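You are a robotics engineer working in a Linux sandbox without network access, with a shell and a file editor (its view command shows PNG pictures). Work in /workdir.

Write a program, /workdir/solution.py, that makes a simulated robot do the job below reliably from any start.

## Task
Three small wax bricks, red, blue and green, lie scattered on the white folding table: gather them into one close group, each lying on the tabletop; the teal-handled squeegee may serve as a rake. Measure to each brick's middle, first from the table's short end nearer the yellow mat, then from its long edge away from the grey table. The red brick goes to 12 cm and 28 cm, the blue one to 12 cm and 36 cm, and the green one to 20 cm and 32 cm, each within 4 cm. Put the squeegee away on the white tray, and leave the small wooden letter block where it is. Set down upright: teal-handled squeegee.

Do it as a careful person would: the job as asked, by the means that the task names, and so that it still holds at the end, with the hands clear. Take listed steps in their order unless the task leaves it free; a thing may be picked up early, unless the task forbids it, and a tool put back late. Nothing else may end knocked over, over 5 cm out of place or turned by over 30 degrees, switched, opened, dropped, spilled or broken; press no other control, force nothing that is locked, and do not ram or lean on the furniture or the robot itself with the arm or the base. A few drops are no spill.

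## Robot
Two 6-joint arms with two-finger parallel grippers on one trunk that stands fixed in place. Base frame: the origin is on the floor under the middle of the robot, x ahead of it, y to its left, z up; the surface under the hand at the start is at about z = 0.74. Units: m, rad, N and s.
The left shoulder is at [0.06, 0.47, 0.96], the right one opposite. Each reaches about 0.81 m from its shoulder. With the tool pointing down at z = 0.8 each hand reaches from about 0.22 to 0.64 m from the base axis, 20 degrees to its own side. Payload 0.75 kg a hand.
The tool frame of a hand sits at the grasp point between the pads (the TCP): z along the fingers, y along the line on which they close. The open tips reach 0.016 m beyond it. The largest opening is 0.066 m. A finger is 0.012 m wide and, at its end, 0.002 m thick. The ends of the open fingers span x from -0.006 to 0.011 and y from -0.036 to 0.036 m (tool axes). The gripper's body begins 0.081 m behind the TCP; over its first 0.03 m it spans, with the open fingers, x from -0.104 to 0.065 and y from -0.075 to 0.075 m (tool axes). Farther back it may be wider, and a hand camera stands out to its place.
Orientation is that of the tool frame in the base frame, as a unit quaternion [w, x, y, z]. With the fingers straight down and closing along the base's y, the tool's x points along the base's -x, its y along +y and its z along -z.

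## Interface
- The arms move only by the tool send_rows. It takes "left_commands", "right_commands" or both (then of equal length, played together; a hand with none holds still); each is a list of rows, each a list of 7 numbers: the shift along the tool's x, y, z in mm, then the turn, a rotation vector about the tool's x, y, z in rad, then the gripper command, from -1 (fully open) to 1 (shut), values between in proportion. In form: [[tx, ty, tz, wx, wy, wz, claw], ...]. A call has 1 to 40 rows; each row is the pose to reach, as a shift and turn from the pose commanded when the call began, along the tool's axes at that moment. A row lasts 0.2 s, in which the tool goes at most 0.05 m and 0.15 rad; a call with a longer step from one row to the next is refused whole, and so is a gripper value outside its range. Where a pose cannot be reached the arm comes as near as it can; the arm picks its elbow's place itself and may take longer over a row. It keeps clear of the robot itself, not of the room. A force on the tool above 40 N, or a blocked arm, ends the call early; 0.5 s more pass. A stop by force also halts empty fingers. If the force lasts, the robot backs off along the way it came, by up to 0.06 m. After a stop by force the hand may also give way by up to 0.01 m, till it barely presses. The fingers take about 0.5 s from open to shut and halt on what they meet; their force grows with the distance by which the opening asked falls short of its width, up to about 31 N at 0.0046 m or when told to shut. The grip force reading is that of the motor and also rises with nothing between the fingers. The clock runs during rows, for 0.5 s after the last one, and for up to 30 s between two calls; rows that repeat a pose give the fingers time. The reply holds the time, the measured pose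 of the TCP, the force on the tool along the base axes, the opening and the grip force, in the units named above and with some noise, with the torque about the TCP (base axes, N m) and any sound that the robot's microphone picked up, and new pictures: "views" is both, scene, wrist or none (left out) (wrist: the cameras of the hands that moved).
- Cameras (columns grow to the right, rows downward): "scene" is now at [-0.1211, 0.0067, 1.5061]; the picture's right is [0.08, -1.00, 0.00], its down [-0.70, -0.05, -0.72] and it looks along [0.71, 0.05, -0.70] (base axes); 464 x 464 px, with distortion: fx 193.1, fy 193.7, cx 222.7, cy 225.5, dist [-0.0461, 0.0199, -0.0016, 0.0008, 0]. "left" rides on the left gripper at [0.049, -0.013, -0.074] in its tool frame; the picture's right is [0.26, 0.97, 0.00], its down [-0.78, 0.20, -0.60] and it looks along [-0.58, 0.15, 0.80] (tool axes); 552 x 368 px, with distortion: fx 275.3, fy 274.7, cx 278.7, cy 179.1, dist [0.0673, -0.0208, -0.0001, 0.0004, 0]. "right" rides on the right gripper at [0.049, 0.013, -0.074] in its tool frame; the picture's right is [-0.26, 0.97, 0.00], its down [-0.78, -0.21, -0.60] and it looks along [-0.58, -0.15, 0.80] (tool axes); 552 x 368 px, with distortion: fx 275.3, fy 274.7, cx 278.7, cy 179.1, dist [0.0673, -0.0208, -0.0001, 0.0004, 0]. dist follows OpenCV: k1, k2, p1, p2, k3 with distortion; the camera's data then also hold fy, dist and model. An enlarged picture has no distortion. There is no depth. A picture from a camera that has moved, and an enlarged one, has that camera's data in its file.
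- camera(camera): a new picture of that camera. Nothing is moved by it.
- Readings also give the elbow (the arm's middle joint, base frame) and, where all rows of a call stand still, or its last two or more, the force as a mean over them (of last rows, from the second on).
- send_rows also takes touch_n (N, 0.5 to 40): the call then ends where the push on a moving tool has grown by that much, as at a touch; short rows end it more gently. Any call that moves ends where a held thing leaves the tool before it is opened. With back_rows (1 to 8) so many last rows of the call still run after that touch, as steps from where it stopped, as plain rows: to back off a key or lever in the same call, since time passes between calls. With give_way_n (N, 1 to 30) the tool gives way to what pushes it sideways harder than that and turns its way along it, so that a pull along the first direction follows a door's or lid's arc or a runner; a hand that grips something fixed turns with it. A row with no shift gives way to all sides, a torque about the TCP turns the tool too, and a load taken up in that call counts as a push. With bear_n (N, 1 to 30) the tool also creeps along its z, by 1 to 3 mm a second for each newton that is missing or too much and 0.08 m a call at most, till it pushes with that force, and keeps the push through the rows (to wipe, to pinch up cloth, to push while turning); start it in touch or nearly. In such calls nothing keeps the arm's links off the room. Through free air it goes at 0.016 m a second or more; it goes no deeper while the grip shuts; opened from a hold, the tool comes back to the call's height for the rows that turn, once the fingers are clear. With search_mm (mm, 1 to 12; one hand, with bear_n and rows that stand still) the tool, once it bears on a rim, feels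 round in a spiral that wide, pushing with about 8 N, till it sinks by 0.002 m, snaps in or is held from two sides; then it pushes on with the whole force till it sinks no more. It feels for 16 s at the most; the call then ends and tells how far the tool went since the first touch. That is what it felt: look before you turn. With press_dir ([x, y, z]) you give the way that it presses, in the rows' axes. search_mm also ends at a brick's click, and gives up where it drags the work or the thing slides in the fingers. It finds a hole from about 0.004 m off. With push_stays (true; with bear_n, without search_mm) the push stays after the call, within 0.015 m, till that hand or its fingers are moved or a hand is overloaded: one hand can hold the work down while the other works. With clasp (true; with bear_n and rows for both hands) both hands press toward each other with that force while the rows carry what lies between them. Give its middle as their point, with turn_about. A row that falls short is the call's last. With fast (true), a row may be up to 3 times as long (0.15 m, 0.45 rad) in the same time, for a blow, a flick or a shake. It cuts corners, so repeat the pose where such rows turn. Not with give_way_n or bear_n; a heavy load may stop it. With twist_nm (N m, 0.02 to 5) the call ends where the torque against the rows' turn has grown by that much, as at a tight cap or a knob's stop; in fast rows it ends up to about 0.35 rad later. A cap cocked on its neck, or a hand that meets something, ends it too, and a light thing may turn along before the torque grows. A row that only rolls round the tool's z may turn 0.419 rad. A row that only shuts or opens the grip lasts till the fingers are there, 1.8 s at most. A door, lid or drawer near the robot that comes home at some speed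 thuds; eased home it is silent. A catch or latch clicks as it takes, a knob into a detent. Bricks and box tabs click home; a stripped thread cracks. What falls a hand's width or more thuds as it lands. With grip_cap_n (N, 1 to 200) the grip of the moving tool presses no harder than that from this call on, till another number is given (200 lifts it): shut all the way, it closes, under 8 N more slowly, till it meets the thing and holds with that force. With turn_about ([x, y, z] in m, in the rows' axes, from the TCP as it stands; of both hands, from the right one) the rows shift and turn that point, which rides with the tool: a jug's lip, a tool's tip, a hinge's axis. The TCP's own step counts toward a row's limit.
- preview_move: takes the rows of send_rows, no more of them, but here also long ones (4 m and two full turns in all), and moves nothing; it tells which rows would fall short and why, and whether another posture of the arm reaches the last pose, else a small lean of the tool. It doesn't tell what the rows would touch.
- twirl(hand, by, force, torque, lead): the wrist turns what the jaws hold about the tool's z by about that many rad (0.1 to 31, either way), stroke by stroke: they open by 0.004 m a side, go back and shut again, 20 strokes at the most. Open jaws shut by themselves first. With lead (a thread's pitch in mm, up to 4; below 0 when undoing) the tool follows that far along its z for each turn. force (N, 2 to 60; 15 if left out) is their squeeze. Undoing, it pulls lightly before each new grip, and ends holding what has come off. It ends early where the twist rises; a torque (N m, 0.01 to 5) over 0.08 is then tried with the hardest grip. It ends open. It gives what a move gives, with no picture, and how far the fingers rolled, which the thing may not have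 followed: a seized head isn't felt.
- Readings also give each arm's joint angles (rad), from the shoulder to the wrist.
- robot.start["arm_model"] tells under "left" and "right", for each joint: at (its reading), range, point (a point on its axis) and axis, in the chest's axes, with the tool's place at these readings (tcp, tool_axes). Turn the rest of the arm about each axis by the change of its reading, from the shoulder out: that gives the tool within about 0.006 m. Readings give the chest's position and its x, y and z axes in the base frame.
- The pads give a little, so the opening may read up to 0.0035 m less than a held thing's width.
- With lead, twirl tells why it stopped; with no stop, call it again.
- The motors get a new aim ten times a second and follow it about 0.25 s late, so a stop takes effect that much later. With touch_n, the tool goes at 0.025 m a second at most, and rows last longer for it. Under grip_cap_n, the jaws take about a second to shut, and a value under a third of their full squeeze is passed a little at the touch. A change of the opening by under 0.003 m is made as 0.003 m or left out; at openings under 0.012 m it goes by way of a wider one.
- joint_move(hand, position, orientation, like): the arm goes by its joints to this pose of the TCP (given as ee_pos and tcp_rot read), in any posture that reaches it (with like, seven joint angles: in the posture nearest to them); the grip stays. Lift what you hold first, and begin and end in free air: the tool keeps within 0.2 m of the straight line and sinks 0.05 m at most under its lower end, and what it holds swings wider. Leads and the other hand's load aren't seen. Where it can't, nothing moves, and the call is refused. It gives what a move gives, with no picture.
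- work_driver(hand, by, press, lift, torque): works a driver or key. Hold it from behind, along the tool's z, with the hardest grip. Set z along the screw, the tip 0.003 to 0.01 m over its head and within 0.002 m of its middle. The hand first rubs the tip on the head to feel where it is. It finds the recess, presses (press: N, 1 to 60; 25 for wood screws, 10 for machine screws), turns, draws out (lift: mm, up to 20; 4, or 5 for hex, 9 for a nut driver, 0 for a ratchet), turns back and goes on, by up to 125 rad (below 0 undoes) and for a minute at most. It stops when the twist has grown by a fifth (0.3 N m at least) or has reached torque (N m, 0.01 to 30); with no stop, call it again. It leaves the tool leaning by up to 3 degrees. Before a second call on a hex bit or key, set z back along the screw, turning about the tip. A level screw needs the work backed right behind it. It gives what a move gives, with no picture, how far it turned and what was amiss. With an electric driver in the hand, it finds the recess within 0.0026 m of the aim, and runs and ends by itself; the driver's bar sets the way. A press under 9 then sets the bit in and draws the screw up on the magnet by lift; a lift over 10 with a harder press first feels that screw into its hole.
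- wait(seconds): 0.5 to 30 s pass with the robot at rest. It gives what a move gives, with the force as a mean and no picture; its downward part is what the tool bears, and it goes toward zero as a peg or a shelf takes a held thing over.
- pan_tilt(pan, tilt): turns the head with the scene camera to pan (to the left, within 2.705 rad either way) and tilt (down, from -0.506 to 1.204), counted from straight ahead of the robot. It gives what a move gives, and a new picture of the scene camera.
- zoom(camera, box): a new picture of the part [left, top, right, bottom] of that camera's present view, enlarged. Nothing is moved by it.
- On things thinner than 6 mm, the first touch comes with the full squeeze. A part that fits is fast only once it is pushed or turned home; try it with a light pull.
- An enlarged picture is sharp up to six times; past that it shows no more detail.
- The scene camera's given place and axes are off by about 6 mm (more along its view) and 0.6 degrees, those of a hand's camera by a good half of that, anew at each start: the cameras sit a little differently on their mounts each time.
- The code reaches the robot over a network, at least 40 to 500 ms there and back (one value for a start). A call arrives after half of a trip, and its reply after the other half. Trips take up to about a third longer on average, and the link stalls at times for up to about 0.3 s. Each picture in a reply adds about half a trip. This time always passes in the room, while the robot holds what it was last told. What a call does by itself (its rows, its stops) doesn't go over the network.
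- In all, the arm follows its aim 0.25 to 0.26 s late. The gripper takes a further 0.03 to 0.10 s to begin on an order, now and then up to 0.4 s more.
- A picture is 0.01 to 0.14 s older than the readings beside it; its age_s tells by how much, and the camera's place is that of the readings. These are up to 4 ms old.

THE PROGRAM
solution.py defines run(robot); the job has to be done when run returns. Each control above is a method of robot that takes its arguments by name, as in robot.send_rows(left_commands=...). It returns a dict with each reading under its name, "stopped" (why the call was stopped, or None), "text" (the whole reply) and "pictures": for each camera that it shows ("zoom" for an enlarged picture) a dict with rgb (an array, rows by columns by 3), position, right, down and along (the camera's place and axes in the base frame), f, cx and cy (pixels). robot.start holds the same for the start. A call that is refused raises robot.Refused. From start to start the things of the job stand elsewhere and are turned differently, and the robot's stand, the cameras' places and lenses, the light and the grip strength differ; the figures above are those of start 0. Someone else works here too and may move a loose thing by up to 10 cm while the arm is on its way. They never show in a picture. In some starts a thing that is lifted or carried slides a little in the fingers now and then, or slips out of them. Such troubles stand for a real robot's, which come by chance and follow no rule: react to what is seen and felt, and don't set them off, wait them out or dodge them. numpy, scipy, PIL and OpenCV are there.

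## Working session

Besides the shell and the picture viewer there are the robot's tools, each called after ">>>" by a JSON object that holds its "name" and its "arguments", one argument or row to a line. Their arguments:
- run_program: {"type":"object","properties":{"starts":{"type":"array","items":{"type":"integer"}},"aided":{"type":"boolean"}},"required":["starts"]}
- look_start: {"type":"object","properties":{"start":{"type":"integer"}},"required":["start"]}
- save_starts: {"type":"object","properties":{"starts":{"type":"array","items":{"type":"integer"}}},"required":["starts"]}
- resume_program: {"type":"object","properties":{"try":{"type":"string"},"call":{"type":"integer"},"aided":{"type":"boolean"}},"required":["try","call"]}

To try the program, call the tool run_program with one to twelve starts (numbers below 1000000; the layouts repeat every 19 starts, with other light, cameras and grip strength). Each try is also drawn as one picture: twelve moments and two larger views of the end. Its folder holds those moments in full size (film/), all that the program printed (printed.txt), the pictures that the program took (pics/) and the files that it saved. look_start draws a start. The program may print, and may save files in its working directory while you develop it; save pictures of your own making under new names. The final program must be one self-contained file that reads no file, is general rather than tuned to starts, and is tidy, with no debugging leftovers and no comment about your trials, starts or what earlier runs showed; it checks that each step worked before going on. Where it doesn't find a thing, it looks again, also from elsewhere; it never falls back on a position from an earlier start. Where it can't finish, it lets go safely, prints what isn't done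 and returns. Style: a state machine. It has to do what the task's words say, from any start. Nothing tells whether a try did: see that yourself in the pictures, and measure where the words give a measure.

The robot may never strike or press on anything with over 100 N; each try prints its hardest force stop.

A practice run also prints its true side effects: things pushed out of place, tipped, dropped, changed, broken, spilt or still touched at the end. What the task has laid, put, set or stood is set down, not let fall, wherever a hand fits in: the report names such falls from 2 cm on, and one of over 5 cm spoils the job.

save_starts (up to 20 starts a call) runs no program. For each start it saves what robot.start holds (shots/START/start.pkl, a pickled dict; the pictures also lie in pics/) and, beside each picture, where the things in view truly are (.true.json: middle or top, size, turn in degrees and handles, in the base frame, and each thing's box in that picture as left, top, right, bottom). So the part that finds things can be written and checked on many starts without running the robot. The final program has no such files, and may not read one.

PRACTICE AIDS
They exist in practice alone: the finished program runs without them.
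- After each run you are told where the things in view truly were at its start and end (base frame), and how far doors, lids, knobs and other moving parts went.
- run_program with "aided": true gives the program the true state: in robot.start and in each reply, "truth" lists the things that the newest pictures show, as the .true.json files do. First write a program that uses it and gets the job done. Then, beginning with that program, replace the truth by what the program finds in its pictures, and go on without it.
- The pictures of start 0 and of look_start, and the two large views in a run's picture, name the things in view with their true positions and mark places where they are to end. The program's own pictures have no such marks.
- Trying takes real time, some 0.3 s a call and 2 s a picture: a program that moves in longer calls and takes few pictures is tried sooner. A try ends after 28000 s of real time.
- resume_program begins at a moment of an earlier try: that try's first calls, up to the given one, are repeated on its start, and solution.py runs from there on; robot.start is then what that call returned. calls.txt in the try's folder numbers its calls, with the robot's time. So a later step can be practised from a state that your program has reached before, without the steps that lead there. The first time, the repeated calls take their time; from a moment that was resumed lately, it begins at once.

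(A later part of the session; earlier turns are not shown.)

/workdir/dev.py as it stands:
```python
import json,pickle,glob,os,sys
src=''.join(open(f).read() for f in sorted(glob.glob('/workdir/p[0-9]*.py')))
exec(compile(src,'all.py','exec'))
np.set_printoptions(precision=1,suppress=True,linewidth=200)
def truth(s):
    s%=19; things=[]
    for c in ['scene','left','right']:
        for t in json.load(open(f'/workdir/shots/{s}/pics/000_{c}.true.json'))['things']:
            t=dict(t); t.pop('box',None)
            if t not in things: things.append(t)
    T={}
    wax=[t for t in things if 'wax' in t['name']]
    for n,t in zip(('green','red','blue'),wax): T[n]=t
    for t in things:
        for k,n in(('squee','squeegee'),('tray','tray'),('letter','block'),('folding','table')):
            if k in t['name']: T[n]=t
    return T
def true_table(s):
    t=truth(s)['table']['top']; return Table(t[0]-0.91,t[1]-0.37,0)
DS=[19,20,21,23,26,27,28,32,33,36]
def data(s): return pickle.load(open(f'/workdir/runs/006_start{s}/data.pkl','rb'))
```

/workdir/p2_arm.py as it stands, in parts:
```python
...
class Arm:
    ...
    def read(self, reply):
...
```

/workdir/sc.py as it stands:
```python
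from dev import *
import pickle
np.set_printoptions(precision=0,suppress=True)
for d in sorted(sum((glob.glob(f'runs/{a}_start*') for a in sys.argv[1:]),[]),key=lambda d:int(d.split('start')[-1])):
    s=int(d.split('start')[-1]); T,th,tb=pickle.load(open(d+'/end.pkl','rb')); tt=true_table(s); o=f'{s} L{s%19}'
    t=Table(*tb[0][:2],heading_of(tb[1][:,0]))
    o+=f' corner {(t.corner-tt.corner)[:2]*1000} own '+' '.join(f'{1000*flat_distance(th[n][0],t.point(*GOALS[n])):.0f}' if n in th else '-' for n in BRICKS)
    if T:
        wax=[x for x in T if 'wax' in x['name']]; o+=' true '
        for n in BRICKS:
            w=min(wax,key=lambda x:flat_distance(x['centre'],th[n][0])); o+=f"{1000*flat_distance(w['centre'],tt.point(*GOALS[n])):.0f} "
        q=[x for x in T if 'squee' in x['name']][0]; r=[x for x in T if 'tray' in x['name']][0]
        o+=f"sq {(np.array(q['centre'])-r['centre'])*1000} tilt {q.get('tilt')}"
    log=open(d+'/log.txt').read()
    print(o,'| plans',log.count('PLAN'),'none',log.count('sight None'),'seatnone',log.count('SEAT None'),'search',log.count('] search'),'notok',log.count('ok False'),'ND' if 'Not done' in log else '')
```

```bash
cd /workdir && python3 sc.py 025; ls runs/025_start86 | grep -v pic; python3 - <<'E'
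exec(open('dev.py').read())
np.set_printoptions(precision=2,suppress=True)
for s in range(19):
    T=truth(s); t=true_table(s)
    print(s,t.corner[:2],*[f"{n[0:2]}{np.array(T[n]['centre'][:2])}" for n in ('red','blue','green','squeegee','tray','block') if n in T])
E
```

```text
86 L10 corner [-1. 12.] own 7 3 13 | plans 5 none 0 seatnone 0 search 0 notok 0 
87 L11 corner [  5. -13.] own 5 7 11 | plans 7 none 1 seatnone 0 search 0 notok 0 
88 L12 corner [-1. -6.] own 6 8 21 | plans 5 none 0 seatnone 0 search 0 notok 0 
89 L13 corner [-9. -5.] own 7 9 4 | plans 7 none 0 seatnone 0 search 0 notok 0 
90 L14 corner [ 1. -4.] own 4 10 9 | plans 8 none 1 seatnone 0 search 0 notok 0 
91 L15 corner [-8.  5.] own 2 9 3 | plans 6 none 1 seatnone 0 search 0 notok 0 
92 L16 corner [-7. -8.] own 1 6 2 | plans 6 none 1 seatnone 0 search 0 notok 0 
93 L17 corner [2. 1.] own 3 2 4 | plans 5 none 0 seatnone 0 search 0 notok 0 
94 L18 corner [-0. -4.] own 6 16 17 | plans 6 none 0 seatnone 0 search 0 notok 0 
95 L0 corner [-7. -7.] own 5 6 12 | plans 7 none 1 seatnone 0 search 0 notok 0 
96 L1 corner [-9.  0.] own 12 19 19 | plans 6 none 1 seatnone 0 search 0 notok 0 
97 L2 corner [ 1. -4.] own 1 19 21 | plans 8 none 0 seatnone 0 search 0 notok 0 
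calls.txt
end.pkl
film
film.png
log.txt
printed.txt
solution.py
start.pkl
0 [ 0.18 -0.42] re[ 0.51 -0.3 ] bl[0.63 0.15] gr[0.56 0.02] sq[ 0.39 -0.36] tr[0.39 0.24] bl[ 0.67 -0.23]
1 [ 0.13 -0.32] re[ 0.6  -0.24] bl[0.59 0.26] gr[0.59 0.08] sq[ 0.52 -0.16] tr[0.44 0.26] bl[ 0.72 -0.13]
2 [ 0.28 -0.47] re[ 0.68 -0.32] bl[0.59 0.08] gr[ 0.64 -0.15] sq[ 0.5  -0.37] tr[0.35 0.15] bl[ 0.68 -0.24]
3 [ 0.28 -0.47] re[ 0.57 -0.35] bl[ 0.39 -0.02] gr[ 0.67 -0.18] sq[ 0.44 -0.36] tr[0.41 0.17] bl[ 0.64 -0.28]
4 [ 0.28 -0.27] re[ 0.53 -0.15] bl[0.68 0.16] gr[ 0.59 -0.06] sq[ 0.39 -0.22] tr[0.42 0.29] bl[ 0.76 -0.08]
5 [ 0.28 -0.47] re[ 0.57 -0.22] bl[ 0.58 -0.07] gr[ 0.66 -0.24] sq[ 0.38 -0.28] tr[0.45 0.1 ] bl[ 0.68 -0.32]
6 [ 0.23 -0.47] re[ 0.54 -0.32] bl[0.61 0.11] gr[ 0.54 -0.17] sq[ 0.41 -0.39] tr[0.36 0.12] bl[ 0.76 -0.28]
7 [ 0.23 -0.52] re[ 0.51 -0.46] bl[ 0.49 -0.05] gr[ 0.69 -0.22] sq[ 0.3  -0.36] tr[0.36 0.14] bl[ 0.63 -0.31]
8 [ 0.18 -0.47] re[ 0.55 -0.21] bl[0.63 0.12] gr[ 0.68 -0.18] sq[ 0.4  -0.28] tr[0.4  0.07] bl[ 0.71 -0.28]
9 [ 0.33 -0.42] re[ 0.46 -0.33] bl[0.66 0.11] gr[ 0.64 -0.08] sq[ 0.45 -0.21] tr[0.4  0.16] bl[ 0.73 -0.28]
10 [ 0.23 -0.32] re[ 0.55 -0.19] bl[0.64 0.08] gr[ 0.6  -0.06] sq[ 0.33 -0.25] tr[0.39 0.23] bl[ 0.63 -0.16]
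11 [ 0.23 -0.47] re[ 0.62 -0.32] bl[0.53 0.12] gr[ 0.55 -0.21] sq[ 0.42 -0.42] tr[0.38 0.18]
12 [ 0.28 -0.42] re[ 0.45 -0.32] bl[ 0.58 -0.02] gr[ 0.58 -0.19] sq[ 0.35 -0.27] tr[0.36 0.2 ] bl[ 0.64 -0.23]
13 [ 0.18 -0.47] re[ 0.63 -0.39] bl[0.58 0.12] gr[ 0.65 -0.12] sq[ 0.29 -0.41] tr[0.34 0.11]
14 [ 0.28 -0.37] re[ 0.61 -0.17] bl[0.58 0.05] gr[ 0.52 -0.15] sq[ 0.48 -0.25] tr[0.39 0.23] bl[ 0.68 -0.22]
15 [ 0.23 -0.47] re[ 0.52 -0.26] bl[0.51 0.01] gr[ 0.57 -0.15] sq[ 0.29 -0.3 ] tr[0.36 0.04] bl[ 0.59 -0.28]
16 [ 0.23 -0.42] re[ 0.53 -0.18] bl[0.56 0.11] gr[ 0.56 -0.02] sq[ 0.3  -0.38] tr[0.38 0.16] bl[ 0.63 -0.27]
17 [ 0.18 -0.42] re[ 0.58 -0.26] bl[ 0.44 -0.02] gr[ 0.61 -0.07] sq[ 0.36 -0.32] tr[0.41 0.19] bl[ 0.65 -0.23]
18 [ 0.18 -0.47] re[ 0.47 -0.26] bl[0.61 0.07] gr[ 0.67 -0.18] sq[ 0.33 -0.33] tr[0.36 0.07] bl[ 0.62 -0.28]
```

```bash
cd /workdir && ls && cat build.sh && wc -l p[0-9]*.py && cat p0_head.py p1_view.py p1b_table.py
```

```text
__pycache__
bak
build.sh
cal.py
cal2.py
camerr.py
col.py
dbg.py
dbg1.py
dev.py
draws.py
ev1.py
evplan.py
evrake.py
exp_multi.py
exp_rake.py
exp_rake2.py
exp_roll.py
exp_slide.py
explore_tail.py
g1.py
g2.py
held.py
jm.py
jm2.py
kin.py
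lay.py
lg.sh
mk.py
mont.py
moved.py
my
p0_head.py
p1_view.py
p1b_table.py
p1c_things.py
p1d_tray.py
p2_arm.py
p3_plan.py
p4_job.py
pics
pk.py
reach.py
runs
sc.py
shots
solution.py
start0
t1.py
t10.py
t11.py
t12.py
t13.py
t14.py
t15.py
t16.py
t2.py
t3.py
t4.py
t5.py
t6.py
t7.py
t8.py
t9.py
t_data.py
t_move.py
tab.py
#!/bin/bash
cd /workdir
cat $(ls p[0-9]*.py | LC_ALL=C sort) > solution.py
[ -n "$DEBUG" ] && cat dbg.py >> solution.py
python3 -m py_compile solution.py && wc -l solution.py
   45 p0_head.py
   86 p1_view.py
   77 p1b_table.py
  179 p1c_things.py
   35 p1d_tray.py
  177 p2_arm.py
  407 p3_plan.py
  343 p4_job.py
 1349 total
from collections import Counter
from itertools import product

import cv2
import numpy as np
from scipy.optimize import least_squares
from scipy.spatial.transform import Rotation

UP = np.array([0.0, 0.0, 1.0])
TABLE_Z = 0.74


# ------------------------------------------------------------------ geometry

def turn(vector):
    return Rotation.from_rotvec(vector).as_matrix()


def turn_of(matrix):
    return Rotation.from_matrix(matrix).as_rotvec()


def yawed(angle):
    return turn(UP * angle)


def heading_of(vector):
    return float(np.arctan2(vector[1], vector[0]))


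def towards(angle):
    return np.array([np.cos(angle), np.sin(angle), 0.0])


def wrap(angle, period=2 * np.pi):
    return (angle + period / 2) % period - period / 2


def tool_axes(heading, lean=0.0):
    """Fingers down and leaning along `heading`, the way the hand's camera looks."""
    return yawed(heading) @ turn([0.0, np.pi - lean, 0.0])


def flat_distance(a, b):
    return float(np.hypot(a[0] - b[0], a[1] - b[1]))


# -------------------------------------------------------------------- vision

class View:
    """A picture with its camera; `mend` is a correction (shift, turn in its own axes) of the camera's pose."""

    def __init__(self, picture, mend=None):
        self.given_pos = np.array(picture["position"], float)
        self.given_rot = Rotation.from_matrix(np.column_stack([picture["right"], picture["down"], picture["along"]])).as_matrix()
        self.correct(np.zeros(6) if mend is None else mend)
        self.focal = np.array([picture["f"], picture.get("fy", picture["f"])], float)
        self.centre = np.array([picture["cx"], picture["cy"]], float)
        self.dist = np.array(picture.get("dist", np.zeros(5)), float)
        rgb = cv2.GaussianBlur(picture["rgb"].astype(np.float32), (0, 0), 0.6)
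        self.size = np.array(rgb.shape[1::-1])
        some = rgb[::4, ::4].reshape(-1, 3)
        pale = some[np.ptp(some, axis=1) < 0.25 * some.max(axis=1) + 1]
        light = pale.mean(axis=1)
        self.rgb = rgb / np.median(pale[light >= np.percentile(light, 75)], axis=0).astype(np.float32)
        self.hue, self.saturation, self.value = cv2.split(cv2.cvtColor(self.rgb, cv2.COLOR_RGB2HSV))
        self.grey = self.rgb.mean(axis=2)

    def correct(self, mend):
        self.pos = self.given_pos + mend[:3]
        self.rot = self.given_rot @ turn(mend[3:])

    def project(self, points):
        local = (np.asarray(points) - self.pos) @ self.rot
        flat = local[..., :2] / np.maximum(local[..., 2:], 1e-3)
        square = np.minimum((flat ** 2).sum(axis=-1, keepdims=True), 3.0)
        return flat * (1 + self.dist[0] * square + self.dist[1] * square ** 2) * self.focal + self.centre

    def straighten(self, pixels):
        """Pixels as they would lie without distortion, counted from the picture's centre."""
        flat = seen = (np.asarray(pixels, float) - self.centre) / self.focal
        for _ in range(5):
            square = (flat ** 2).sum(axis=-1, keepdims=True)
            flat = seen / (1 + self.dist[0] * square + self.dist[1] * square ** 2)
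        return flat * self.focal

    def on_plane(self, pixels, height):
        flat = self.straighten(pixels) / self.focal
        return self.along_rays(np.concatenate([flat, np.ones_like(flat[..., :1])], axis=-1), height)

    def along_rays(self, rays, height):
        """Where rays, given in the camera's axes, come down to `height`."""
        rays = rays @ self.rot.T
        return self.pos + rays * (height - self.pos[2]) / np.minimum(rays[..., 2:], -1e-3)

    def sample(self, layer, points):
        """The layer's values at a grid of points in the room; nan outside the picture."""
        pixels = self.project(points).astype(np.float32)
        return cv2.remap(layer.astype(np.float32), pixels[..., 0], pixels[..., 1], cv2.INTER_LINEAR,
                         borderMode=cv2.BORDER_CONSTANT, borderValue=np.nan)

    def coloured(self, colour):
        low, high, saturation = colour
        return ((self.hue - low) % 360 < (high - low) % 360) & (self.saturation > saturation) & (self.value > 0.14)

    def silhouette(self, points):
        hull = cv2.convexHull(np.round(self.project(points) * 8).astype(np.int32))
        return cv2.fillConvexPoly(np.zeros(self.grey.shape, np.uint8), hull, 1, shift=3) > 0

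    def box_round(self, points):
        pixels = self.project(points)
        return [int(v) for v in np.clip(np.r_[pixels.min(axis=0), pixels.max(axis=0)], 0, np.tile(self.size - 1, 2))]


class Table:
    """The white table. Places on it count from its near short end and from its right long edge."""

    LENGTH, WIDTH = 1.80, 0.74

    def __init__(self, x, y, yaw):
        self.corner, self.rot = np.array([x, y, TABLE_Z]), yawed(yaw)

    def point(self, along, across, height=0.0):
        return self.corner + np.stack(np.broadcast_arrays(along, across, height), axis=-1) @ self.rot.T

    def patch(self, first, last):
        """The corners of a stretch of the table, with a margin at its sides."""
        return self.point(np.array([first, first, last, last]), np.array([-0.05, self.WIDTH + 0.05] * 2))

    def measure(self, points):
        return (np.asarray(points) - self.corner) @ self.rot


def sketch_table(view):
    """The table's place to a few centimetres: a bright band of its width that ends at a darker wall."""
    ahead, across = np.meshgrid(np.arange(0.45, 1.7, 0.02), np.arange(-1.0, 1.0, 0.005), indexing="ij")
    gap, best = int(Table.WIDTH / 0.005), (0.0, 0.0, 0.0)
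    for yaw in np.radians(np.arange(-10, 10.1, 1.0)):
        grey = np.nan_to_num(view.sample(view.grey, Table(0, 0, yaw).point(ahead, across)))
        rise = np.clip(grey[:, 6:] - grey[:, :-6], -0.15, 0.15).mean(axis=0)
        score = np.minimum(rise[:-gap], -rise[gap:]) + 0.25 * (rise[:-gap] - rise[gap:])
        best = max(best, (score.max(), across[0, 3 + score.argmax()], yaw))
    strength, right, yaw = best
    frame = Table(0, 0, yaw)
    ahead, across = np.meshgrid(np.arange(1.6, 2.6, 0.01), right + np.linspace(0.1, 0.64, 30), indexing="ij")
    grey = view.sample(view.grey, frame.point(ahead, across))
    fall = np.median(np.nan_to_num(grey[:-6] - grey[6:]), axis=1)
    if strength < 0.04 or fall.max() < 0.03:
        return None
    return Table(*frame.point(ahead[3 + fall.argmax(), 0] - Table.LENGTH, right)[:2], yaw)


# The table's lines: which coordinate is fixed on it, its value, and the way out of the table (0 for the fold).
RIGHT_EDGE, LEFT_EDGE = (1, 0.0, -1), (1, Table.WIDTH, 1)
NEAR_END, FOLD, FAR_END = (0, 0.0, -1), (0, Table.LENGTH / 2, 0), (0, Table.LENGTH, 1)


def line_marks(view, table, line, reach):
    """Rays (camera axes) to where the picture shows one of the table's lines, each followed by that line."""
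    axis, value, outward = line
    steps = np.linspace(-reach, reach, 61) * (outward or 1) * (2 if line == FAR_END else 1)
    marks = []
    for station in np.arange(0.12, 1.72, 0.05) if axis else np.arange(0.08, 0.68, 0.03):
        grid = np.meshgrid(value + steps, station + np.linspace(-0.015, 0.015, 7))
        points = table.point(*(grid[::-1] if axis else grid))
        grey = view.sample(view.grey, points).mean(axis=0)
        if not np.isfinite(grey).all() or grey[:8].mean() < 0.65 or (axis == 0 and grey.min() < 0.4):
            continue
        if outward:
            edge = np.r_[0, 0, grey[:-4] - grey[4:], 0, 0]
            first = int(np.argmax(edge > 0.5 * edge.max()))
            index = first + int(edge[first:first + 8].argmax())
        else:
            edge = np.median(grey) - grey
            index = int(edge.argmax())
        if edge[index] > 0.025 and 2 < index < 58:
            marks.append((*(points[3, index] - view.pos) @ view.rot, *line))
    return marks


def fit_table(zoom, table):
    """The table's place and the scene camera's correction that make its outline true to size; None if they can't.

    `zoom` gives an enlarged view of some points."""
    state = np.r_[table.corner[:2], heading_of(table.rot[:, 0]), np.zeros(6)]
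    spread = np.r_[np.inf, np.inf, 0.01, [0.007] * 3, [0.01] * 3]
    whole = zoom(table.patch(-0.15, 2.0))
    views = {RIGHT_EDGE: whole, LEFT_EDGE: whole, FAR_END: whole}

    def errors(state):
        whole.correct(state[3:])
        places = Table(*state[:3]).measure(whole.along_rays(marks[:, :3], TABLE_Z))
        axis, value = marks[:, 3].astype(int), marks[:, 4]
        blur = np.where(axis == 0, 0.004 + 0.004 * value, 0.003)
        return np.r_[(places[np.arange(len(marks)), axis] - value) / blur, state / spread]

    for step, reach in enumerate((0.06, 0.03, 0.07, 0.03, 0.02)):
        if step == 2:
            views.update({NEAR_END: whole, FOLD: zoom(table.patch(0.8, 1.0))})
        for view in views.values():
            view.correct(state[3:])
        marks = np.array([mark for line, view in views.items() for mark in line_marks(view, table, line, reach)])
        if len(marks) < 40:
            return None
        state = least_squares(errors, state, loss="cauchy", x_scale=0.01).x
        table = Table(*state[:3])
    good = Counter(tuple(line) for line in marks[np.abs(errors(state)[:len(marks)]) < 2, 3:])
    return (table, state[3:]) if min(good[RIGHT_EDGE], good[LEFT_EDGE], good[NEAR_END] + good[FOLD]) >= 10 else None
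```

```bash
cd /workdir && cat p1c_things.py p1d_tray.py p2_arm.py
```

```text
def box_points(size, rounding, middle=(0, 0, 0)):
    signs = np.array([[a, b, c] for a in (-1, 1) for b in (-1, 1) for c in (-1, 1)])
    bulges = np.array([[1, 0, 0], [0, 1, 0], [0, 0, 1], [1, 1, 0], [1, 0, 1], [0, 1, 1]])
    bulges = bulges / np.linalg.norm(bulges, axis=1, keepdims=True)
    return (signs[:, None] * (np.array(size) / 2 - rounding + rounding * bulges)).reshape(-1, 3) + middle


class Kind:
    """A thing's size (long side first) and the colour (hues from, to, least saturation) and shape of its coloured part."""

    def __init__(self, size, colour=None, shape=None):
        self.size, self.colour, self.shape = np.array(size), colour, shape


BRICK_SIZE = (0.060, 0.044, 0.018)
BRICKS = ("red", "blue", "green")
KINDS = {
    "red": Kind(BRICK_SIZE, (335, 12, 0.30), box_points(BRICK_SIZE, 0.003)),
    "blue": Kind(BRICK_SIZE, (199, 235, 0.25), box_points(BRICK_SIZE, 0.003)),
    "green": Kind(BRICK_SIZE, (70, 140, 0.15), box_points(BRICK_SIZE, 0.003)),
    "squeegee": Kind((0.130, 0.032, 0.070), (165, 200, 0.23), box_points((0.130, 0.032, 0.056), 0.0005, (0, 0, 0.007))),
    "block": Kind((0.050, 0.034, 0.023), (14, 42, 0.16), box_points((0.050, 0.034, 0.023), 0.0005)),
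    "tray": Kind((0.160, 0.130, 0.018)),
}


class Thing:
    """A thing's pose. From a picture, also the shares of its silhouette that disagree with it and that don't show."""

    def __init__(self, name, pos, rot, misfit=0.0, unseen=0.0, size=None):
        self.name, self.pos, self.rot, self.misfit, self.unseen = name, pos, rot, misfit, unseen
        self.size = KINDS[name].size if size is None else np.array(size)

    @property
    def heading(self):
        return heading_of(self.rot[:, 0])

    @property
    def tilt(self):
        return float(np.arccos(np.clip(self.rot[2, 2], -1, 1)))

    @property
    def tipped(self):
        return self.tilt > 0.7

    @property
    def foot(self):
        return self.pos - self.rot[:, 2] * self.size[2] / 2

    @property
    def height(self):
        return float(np.abs(self.rot[2]) @ self.size)

    def clearance(self, points):
        """Distance of each point from the thing's box."""
        outside = np.abs((points - self.pos) @ self.rot) - self.size / 2
        return np.linalg.norm(np.maximum(outside, 0), axis=-1) + np.minimum(outside.max(axis=-1), 0)


def filled_out(view, mask, colour):
    """The mask filled out to the washed-out colour that borders on it, and also over glare; each only where it adds to it."""
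    tinted = cv2.connectedComponents(view.coloured((*colour[:2], 0.55 * colour[2])).astype(np.uint8))[1]
    tinted = np.isin(tinted, tinted[mask])
    _, labels, stats, _ = cv2.connectedComponentsWithStats((view.grey > 1.06).astype(np.uint8))
    beside = np.unique(labels[cv2.dilate(mask.astype(np.uint8), np.ones((15, 15), np.uint8)) > 0])
    glare = np.isin(labels, [i for i in beside if i > 0 and 0.05 < stats[i, cv2.CC_STAT_AREA] / mask.sum() < 8])
    for pixels in (tinted, tinted | glare):
        hull = cv2.convexHull(cv2.findNonZero(pixels.astype(np.uint8)))
        filled = cv2.fillConvexPoly(np.zeros(mask.shape, np.uint8), hull, 1) > 0
        if filled.sum() > 1.1 * mask.sum():
            yield filled
            mask = filled


def patches(view, name, allowed):
    """Masks of what has this thing's colour where `allowed` holds, largest first; parts of one thing are joined."""
    kind = KINDS[name]
    coloured = view.coloured(kind.colour).astype(np.uint8)
    count, labels, stats, middles = cv2.connectedComponentsWithStats(cv2.morphologyEx(coloured, cv2.MORPH_OPEN, np.ones((3, 3), np.uint8)))
    places, areas = view.on_plane(middles, TABLE_Z + kind.size[2] / 2), stats[:, cv2.CC_STAT_AREA]
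    left = [i for i in np.argsort(-areas) if i > 0 and areas[i] >= 25 and allowed(places[i])]
    found = []
    while left and len(found) < 3:
        group = [i for i in left if flat_distance(places[i], places[left[0]]) < kind.size[0] and areas[i] > 0.05 * areas[left[0]]]
        left = [i for i in left if i not in group]
        found.append(np.isin(labels, group))
    return found and found + list(filled_out(view, found[0], kind.colour))


def free_outline(view, name, mask):
    """The mask's outline without the stretches along the picture's rim, the robot's black parts or other things."""
    covers = (view.value < 0.36) & (view.saturation < 0.25)
    for other in set(BRICKS + ("squeegee",)) - {name}:
        covers |= view.coloured(KINDS[other].colour) & ~mask
    hidden = cv2.dilate(cv2.morphologyEx(covers.astype(np.uint8), cv2.MORPH_OPEN, np.ones((4, 4), np.uint8)), np.ones((7, 7), np.uint8))
    hidden[:2], hidden[-2:], hidden[:, :2], hidden[:, -2:] = 1, 1, 1, 1
    contours, _ = cv2.findContours(mask.astype(np.uint8), cv2.RETR_EXTERNAL, cv2.CHAIN_APPROX_NONE)
    pixels = np.vstack([contour[:, 0] for contour in contours])
    pixels = pixels[hidden[pixels[:, 1], pixels[:, 0]] == 0]
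    return view.straighten(pixels[::len(pixels) // 120 + 1]), hidden.astype(bool)


def outline_errors(view, outline, points):
    """How many pixels each outline point lies outside the silhouette of the convex body of `points`."""
    local = (points - view.pos) @ view.rot
    flat = local[:, :2] / np.maximum(local[:, 2:], 0.005) * view.focal
    hull = flat[cv2.convexHull(flat.astype(np.float32), returnPoints=False)[:, 0]]
    edges = np.roll(hull, -1, axis=0) - hull
    normals = edges[:, ::-1] * [1, -1] / (np.linalg.norm(edges, axis=1, keepdims=True) + 1e-9)
    return (outline @ normals.T - (normals * hull).sum(axis=1)).max(axis=1) + 0.5


def fit_thing(view, name, mask, guesses, spread):
    """The pose whose silhouette best matches the mask, within about `spread` (shift, turn) of one of the guesses."""
    shape = KINDS[name].shape
    outline, hidden = free_outline(view, name, mask)
    if len(outline) < 20:
        return None

    def pose(change, guess):
        level = yawed(heading_of(guess[1][:, 0]))
        return guess[0] + level @ change[:3], turn(level @ change[3:]) @ guess[1]

    def errors(change, guess):
        pos, rot = pose(change, guess)
        off = outline_errors(view, outline, shape @ rot.T + pos)
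        return np.r_[np.sign(off) * np.sqrt(np.log1p(off ** 2)) * np.sqrt(30 / len(off)), change / spread]

    guesses = sorted(guesses, key=lambda guess: np.sum(errors(np.zeros(6), guess) ** 2))[:3]
    fits = [(least_squares(errors, np.zeros(6), args=(guess,), x_scale=[0.01] * 3 + [0.2] * 3, max_nfev=40), guess) for guess in guesses]
    fit, guess = min(fits, key=lambda pair: pair[0].cost)
    pos, rot = pose(fit.x, guess)
    hidden |= (view.saturation > 0.28) & ~mask
    silhouette = view.silhouette(shape @ rot.T + pos)
    return Thing(name, pos, rot, misfit=((silhouette != mask) & ~hidden).sum() / mask.sum(),
                 unseen=(silhouette & ~mask).sum() / max(silhouette.sum(), 1))


def resting_guesses(view, name, mask, floor, roll):
    lie, coloured_middle = turn([roll, 0, 0]), KINDS[name].shape.mean(axis=0)
    height = floor + np.abs(lie[2]) @ KINDS[name].size / 2
    middle = view.on_plane([columns.mean(), rows.mean()], height + (lie @ coloured_middle)[2])
    return [(middle - rot @ coloured_middle, rot) for rot in turn(np.outer(np.arange(12) * np.pi / 12, UP)) @ lie]


def find_thing(view, name, allowed, spread, floor=TABLE_Z):
    """The thing resting on `floor`, upright or, where that fits much better, on its side; None where nothing fits."""
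    def best_fit(roll):
        fits = [fit_thing(view, name, mask, resting_guesses(view, name, mask, floor, roll), spread) for mask in masks]
        return min((fit for fit in fits if fit and fit.misfit < 0.45), key=lambda fit: fit.misfit + 0.5 * fit.unseen, default=None)

    masks = patches(view, name, allowed)
    upright = best_fit(0.0)
    if upright and upright.misfit < 0.15:
        return upright
    lying = best_fit(np.pi / 2)
    return lying if lying and lying.misfit < (0.4 * upright.misfit if upright else 0.2) else upright


def refit(view, name, guesses, spread):
    """The thing near one of the guessed poses; None unless it fits well."""
    fits = [fit_thing(view, name, mask, guesses, spread) for mask in patches(view, name, lambda place: True)[:1]]
    return next((fit for fit in fits if fit and fit.misfit < 0.15), None)


def has_left(view, thing, allowed):
    """Whether most of what shows of a thing lies outside the place where it was."""
    masks = patches(view, thing.name, allowed)
    was = view.silhouette(box_points(thing.size + 0.008, 0.0) @ thing.rot.T + thing.pos)
    return bool(masks) and (masks[0] & ~was).sum() > max(0.3 * masks[0].sum(), 40)


SCENE_SPREAD = np.array([1, 1, 0.001, 0.004, 0.004, 10])
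HAND_SPREAD = np.array([1, 1, 0.008, 0.05, 0.05, 10])
HELD_SPREAD = np.array([0.01, 0.002, 0.03, 0.015, 0.15, 0.015])
SET_DOWN_SPREAD = np.array([0.02, 0.02, 0.002, 0.1, 0.03, 0.02])


def find_tray(view, table, known=None):
    """The white tray: a light rim with shade outside it and a dark wall inside it.

    Where it is `known` to have stood, less of it needs to show."""
    cell, half = 0.002, 290
    length, width, height = KINDS["tray"].size
    offsets = np.arange(-half, half + 1) * cell
    along, across = np.meshgrid(0.38 + offsets, Table.WIDTH / 2 + offsets)
    pale = np.where((view.value < 0.36) | ((view.saturation > 0.25) & view.coloured((60, 15, 0.25))), np.nan, view.grey)
    top = view.sample(pale, table.point(along, across, height))
    weight = ((along > 0.02) & (along < 0.8) & (across > 0.02) & (across < Table.WIDTH - 0.02)).astype(np.float32)
    if known:
        weight *= 1 + (np.linalg.norm(table.point(along, across, height / 2) - known.pos, axis=-1) < 0.012)
    best = (0.0, None, None)
    for degrees in range(0, 180, 3):
        spin = cv2.getRotationMatrix2D((half, half), degrees, 1)
        grey = cv2.warpAffine(top, spin, top.shape, borderValue=np.nan)
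        score = np.zeros_like(grey)
        for axis, reach, side in ((1, length / 2, width), (0, width / 2, length)):
            for sign in (-1, 1):
                outside, rim, wall, floor = (np.roll(grey, -sign * round((reach - inward) / cell), axis)
                                             for inward in (-0.004, 0.005, 0.013, 0.021))
                evidence = np.clip(rim - outside, -0.04, 0.1) + np.clip(np.minimum(rim, floor) - wall, -0.02, 0.1)
                span = int((side - 0.03) / cell) | 1
                score += cv2.blur(np.nan_to_num(evidence), (1, span) if axis else (span, 1))
        score *= cv2.warpAffine(weight, spin, top.shape)
        row, column = np.unravel_index(score.argmax(), score.shape)
        if score[row, column] > best[0]:
            best = (score[row, column], (cv2.invertAffineTransform(spin) @ [column, row, 1] - half) * cell, np.radians(degrees))
    score, shift, heading = best
    if score < 0.3:
        return None
    return Thing("tray", table.point(0.38 + shift[0], Table.WIDTH / 2 + shift[1], height / 2), table.rot @ yawed(heading))


# ----------------------------------------------------------------------- arm

class Arm:
    """Kinematics and motion of one arm, with the joints' friction taken up ahead of each move."""

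    JOINTS = [0, 1, 3, 4, 5, 6]
    FULL_OPENING = 0.066
    WRIST_TO_TCP = 0.2
    ARM_LENGTH = 0.606

    def __init__(self, robot, side):
        self.robot, self.side = robot, side
        start = robot.start
        model = start["arm_model"][side]
        chest, origin = np.array(start["chest axes"]).T, np.array(start["chest position"])
        self.zero = np.array(model["at"])[self.JOINTS]
        self.limits = np.array(model["range"])[self.JOINTS]
        self.points = np.array(model["point"])[self.JOINTS] @ chest.T + origin
        axes = np.array(model["axis"])[self.JOINTS] @ chest.T
        self.axes = axes / np.linalg.norm(axes, axis=1, keepdims=True)
        self.tcp_zero = chest @ model["tcp"] + origin
        self.rot_zero = Rotation.from_matrix(chest @ np.array(model["tool_axes"]).T).as_matrix()
        self.shoulder = self.points[1]
        self.slack = np.zeros(6)
        self.claw = -1.0
        self.read(start)
        self.aim = self.pos, self.rot

    def read(self, reply):
        w, x, y, z = reply[self.side + "_tcp_rot"]
        self.pos = np.array(reply[self.side + "_ee_pos"])
        self.rot = Rotation.from_quat([x, y, z, w]).as_matrix()
        self.joints = np.array(reply[self.side + "_joint angles"])[self.JOINTS]
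        self.opening = reply[self.side + "_opening"]
        self.lifted_by = reply[self.side + "_wrist_force"][2]
        self.stopped = reply["stopped"]

    def forward(self, joints):
        """The tool's place and axes, and the Jacobian."""
        rot, shift, points, axes = np.eye(3), np.zeros(3), [], []
        for point, axis, step in zip(self.points, self.axes, turn(self.axes * (joints - self.zero)[:, None])):
            points.append(rot @ point + shift)
            axes.append(rot @ axis)
            shift = shift + rot @ (point - step @ point)
            rot = rot @ step
        pos = rot @ self.tcp_zero + shift
        return pos, rot @ self.rot_zero, np.vstack([np.cross(axes, pos - np.array(points)).T, np.array(axes).T])

    def inverse(self, pos, rot, seed):
        joints = seed.copy()
        for _ in range(40):
            p, r, jacobian = self.forward(joints)
            error = np.r_[pos - p, turn_of(rot @ r.T)]
            if np.abs(error).max() < 2e-5:
                break
            step = np.linalg.solve(jacobian.T @ jacobian + 1e-6 * np.eye(6), jacobian.T @ error)
            joints += step * min(1.0, 0.4 / np.abs(step).max())
            joints[2] = max(joints[2], 0.15)
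        return joints

    def stretch(self, pos, rot):
        return np.linalg.norm(pos - self.WRIST_TO_TCP * rot[..., 2] - self.shoulder, axis=-1)

    def reach_at(self, rise, strained):
        """How far out the wrist may go at `rise` over the shoulder, with the elbow bent and the shoulder short of its stop."""
        stretch, upper_arm = (0.59, 0.185) if strained else (0.578, 0.23)
        link = self.ARM_LENGTH / 2
        drop = np.clip(link * np.sin(upper_arm) - rise, 0, link)
        return np.minimum(np.sqrt(stretch ** 2 - rise ** 2), link * np.cos(upper_arm) + np.sqrt(link ** 2 - drop ** 2))

    def at_ease(self, pos, rot, strained=False, sideways=False):
        """For a stack of poses: which lie well inside the reach and the wrist's range (if `strained`, only just).

        The wrist bends down, or if allowed `sideways`."""
        span = pos - self.WRIST_TO_TCP * rot[:, :, 2] - self.shoulder
        stretch, bearing = np.linalg.norm(span, axis=1), np.arctan2(span[:, 1], span[:, 0])
        pitch = np.arcsin(span[:, 2] / stretch) - np.arccos(np.minimum(stretch / self.ARM_LENGTH, 1))
        forearm = turn(np.outer(bearing, UP)) @ turn(np.outer(pitch, [0, -1, 0]))
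        along, aside, up = (rot[:, None, :, 2] @ forearm)[:, 0].T
        roll = np.abs(wrap(np.arctan2(-rot[:, 1, 0], -rot[:, 0, 0]) - bearing))
        leaning = rot[:, 2, 2] > -0.99
        if sideways:
            bent = (np.hypot(aside, up) > 0.18) & (up < 0.6 * np.abs(aside))
        else:
            bent = ~leaning | (rot[:, 2, 2] < np.sin(pitch - 0.3 + 0.1 * strained))
        within = (stretch > 0.19) & (np.hypot(span[:, 0], span[:, 1]) < self.reach_at(span[:, 2], strained))
        return within & bent & (along > -0.416) & (roll < np.where(leaning, 2.0, 2.75))

    def drawn_in(self, pos, rot, strained=False):
        """`pos`, shifted towards the shoulder as far as is needed to keep the arm bent."""
        span = pos - self.WRIST_TO_TCP * rot[:, 2] - self.shoulder
        excess = np.hypot(*span[:2]) - self.reach_at(span[2], strained) + (0.0 if strained else 0.005)
        return pos - max(excess, 0.0) * towards(heading_of(span))

    def posture(self, pos, rot):
        """Joint angles for a pose, elbow up and wrist bent down or sideways; None where it is out of reach."""
        if not 0.15 < self.stretch(pos, rot) < 0.595:
            return None
        wrist = pos - self.WRIST_TO_TCP * rot[:, 2]
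        swing = wrap(heading_of(wrist - self.shoulder) - heading_of(self.points[4] - self.shoulder))
        seed = self.zero.copy()
        seed[0] += swing * self.axes[0, 2]
        seed[5] += turn_of((yawed(swing) @ self.rot_zero).T @ rot)[2] * (self.axes[5] @ self.rot_zero[:, 2])
        joints = self.inverse(pos, rot, seed)
        joints[[3, 5]] = wrap(joints[[3, 5]] + np.pi * (joints[4] < 0))
        joints[4] = abs(joints[4])
        inside = np.all(joints > self.limits[:, 0] + 0.01) and np.all(joints < self.limits[:, 1] - 0.01)
        return joints if inside and joints[4] > 0.08 and abs(joints[3]) < 2.4 else None

    def _slack_range(self, pos):
        """How far each joint's command must lead before the joint follows, backward and forward."""
        shoulder = 0.002 + 0.048 * min(flat_distance(pos, self.shoulder), 0.58)
        return (-np.array([0.002, shoulder, 0.008, 0.003, 0.004, 0.003]),
                np.array([0.002, 0.010, 0.010, 0.003, 0.004, 0.003]))

    def _send(self, rows):
        try:
            self.read(self.robot.send_rows(**{self.side + "_commands": [[float(v) for v in row] for row in rows]}))
        except self.robot.Refused:
            self.stopped = "refused"
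        if self.stopped:
            self.slack[:] = 0.0
            self.aim = self.pos, self.rot

    def move(self, pos, rot, pace=0.03, in_touch=False):
        """A straight move at `pace` m a row; False where it is out of reach or was stopped.

        In free air it counts from the reading, which takes out the last move's error; in touch from the last aim."""
        goal = self.posture(pos, rot)
        if goal is None:
            return False
        here, turned = self.aim if in_touch else (self.pos, self.rot)
        joints = start = self.inverse(here, turned, self.joints)
        count = int(max(np.linalg.norm(pos - here) / pace, np.abs(goal - start)[[0, 3, 5]].sum() / 0.11,
                        np.linalg.norm(turn_of(turned.T @ rot)) / 0.09)) + 1
        aims = [self.forward(joints + self.slack)[:2]]
        for share in np.arange(1, count + 1) / count:
            place = here + share * (pos - here)
            reached = self.inverse(place, self.forward(start + share * (goal - start))[1], joints)
            self.slack = np.clip(self.slack + 12 * (reached - joints), *self._slack_range(place))
            joints = reached
            (p, r), (q, s) = aims[-1], self.forward(joints + self.slack)[:2]
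            parts = int(max(np.linalg.norm(q - p) / 0.045, np.linalg.norm(turn_of(r.T @ s)) / 0.135)) + 1
            aims += [(p + (q - p) * k / parts, r @ turn(turn_of(r.T @ s) * k / parts)) for k in range(1, parts + 1)]
        self.aim = pos, rot
        for first in range(0, len(aims) - 1, 20):
            p, r = aims[first]
            self._send([[*(1000 * r.T @ (q - p)), *turn_of(r.T @ s), self.claw] for q, s in aims[first + 1:first + 21]])
            if self.stopped:
                return False
        return True

    def touch_down(self, depth, way=-UP):
        """Step along `way` until the tool bears on something; False where it doesn't within `depth`."""
        free = np.clip(self.lifted_by, 4.0, 6.5)
        count = int(np.ceil(depth / 0.003))
        for _ in range(count):
            pos, rot = self.aim
            if not self.move(self.drawn_in(pos + depth / count * way, rot, strained=True), rot, in_touch=True):
                return bool(self.stopped)
            if self.lifted_by > free + 4.0 or self.pos[2] - self.aim[0][2] > 0.015:
                return True
        return False

    def ease_off(self, lift=0.0):
        """Stop pressing on what the tool touches, and rise by `lift`."""
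        self.move(self.drawn_in(self.pos + lift * UP, self.aim[1], strained=True), self.aim[1], in_touch=True)

    def settle(self, pos, rot, pace=0.03):
        """Move, and correct once what the soft joints leave over."""
        return self.move(pos, rot, pace) and (np.linalg.norm(self.pos - pos) < 0.005 or self.move(pos, rot, pace))

    def set_opening(self, width):
        self.claw = float(np.clip(1 - 2 * width / self.FULL_OPENING, -1, 1))
        self._send([[0] * 6 + [self.claw]] * 2)
```

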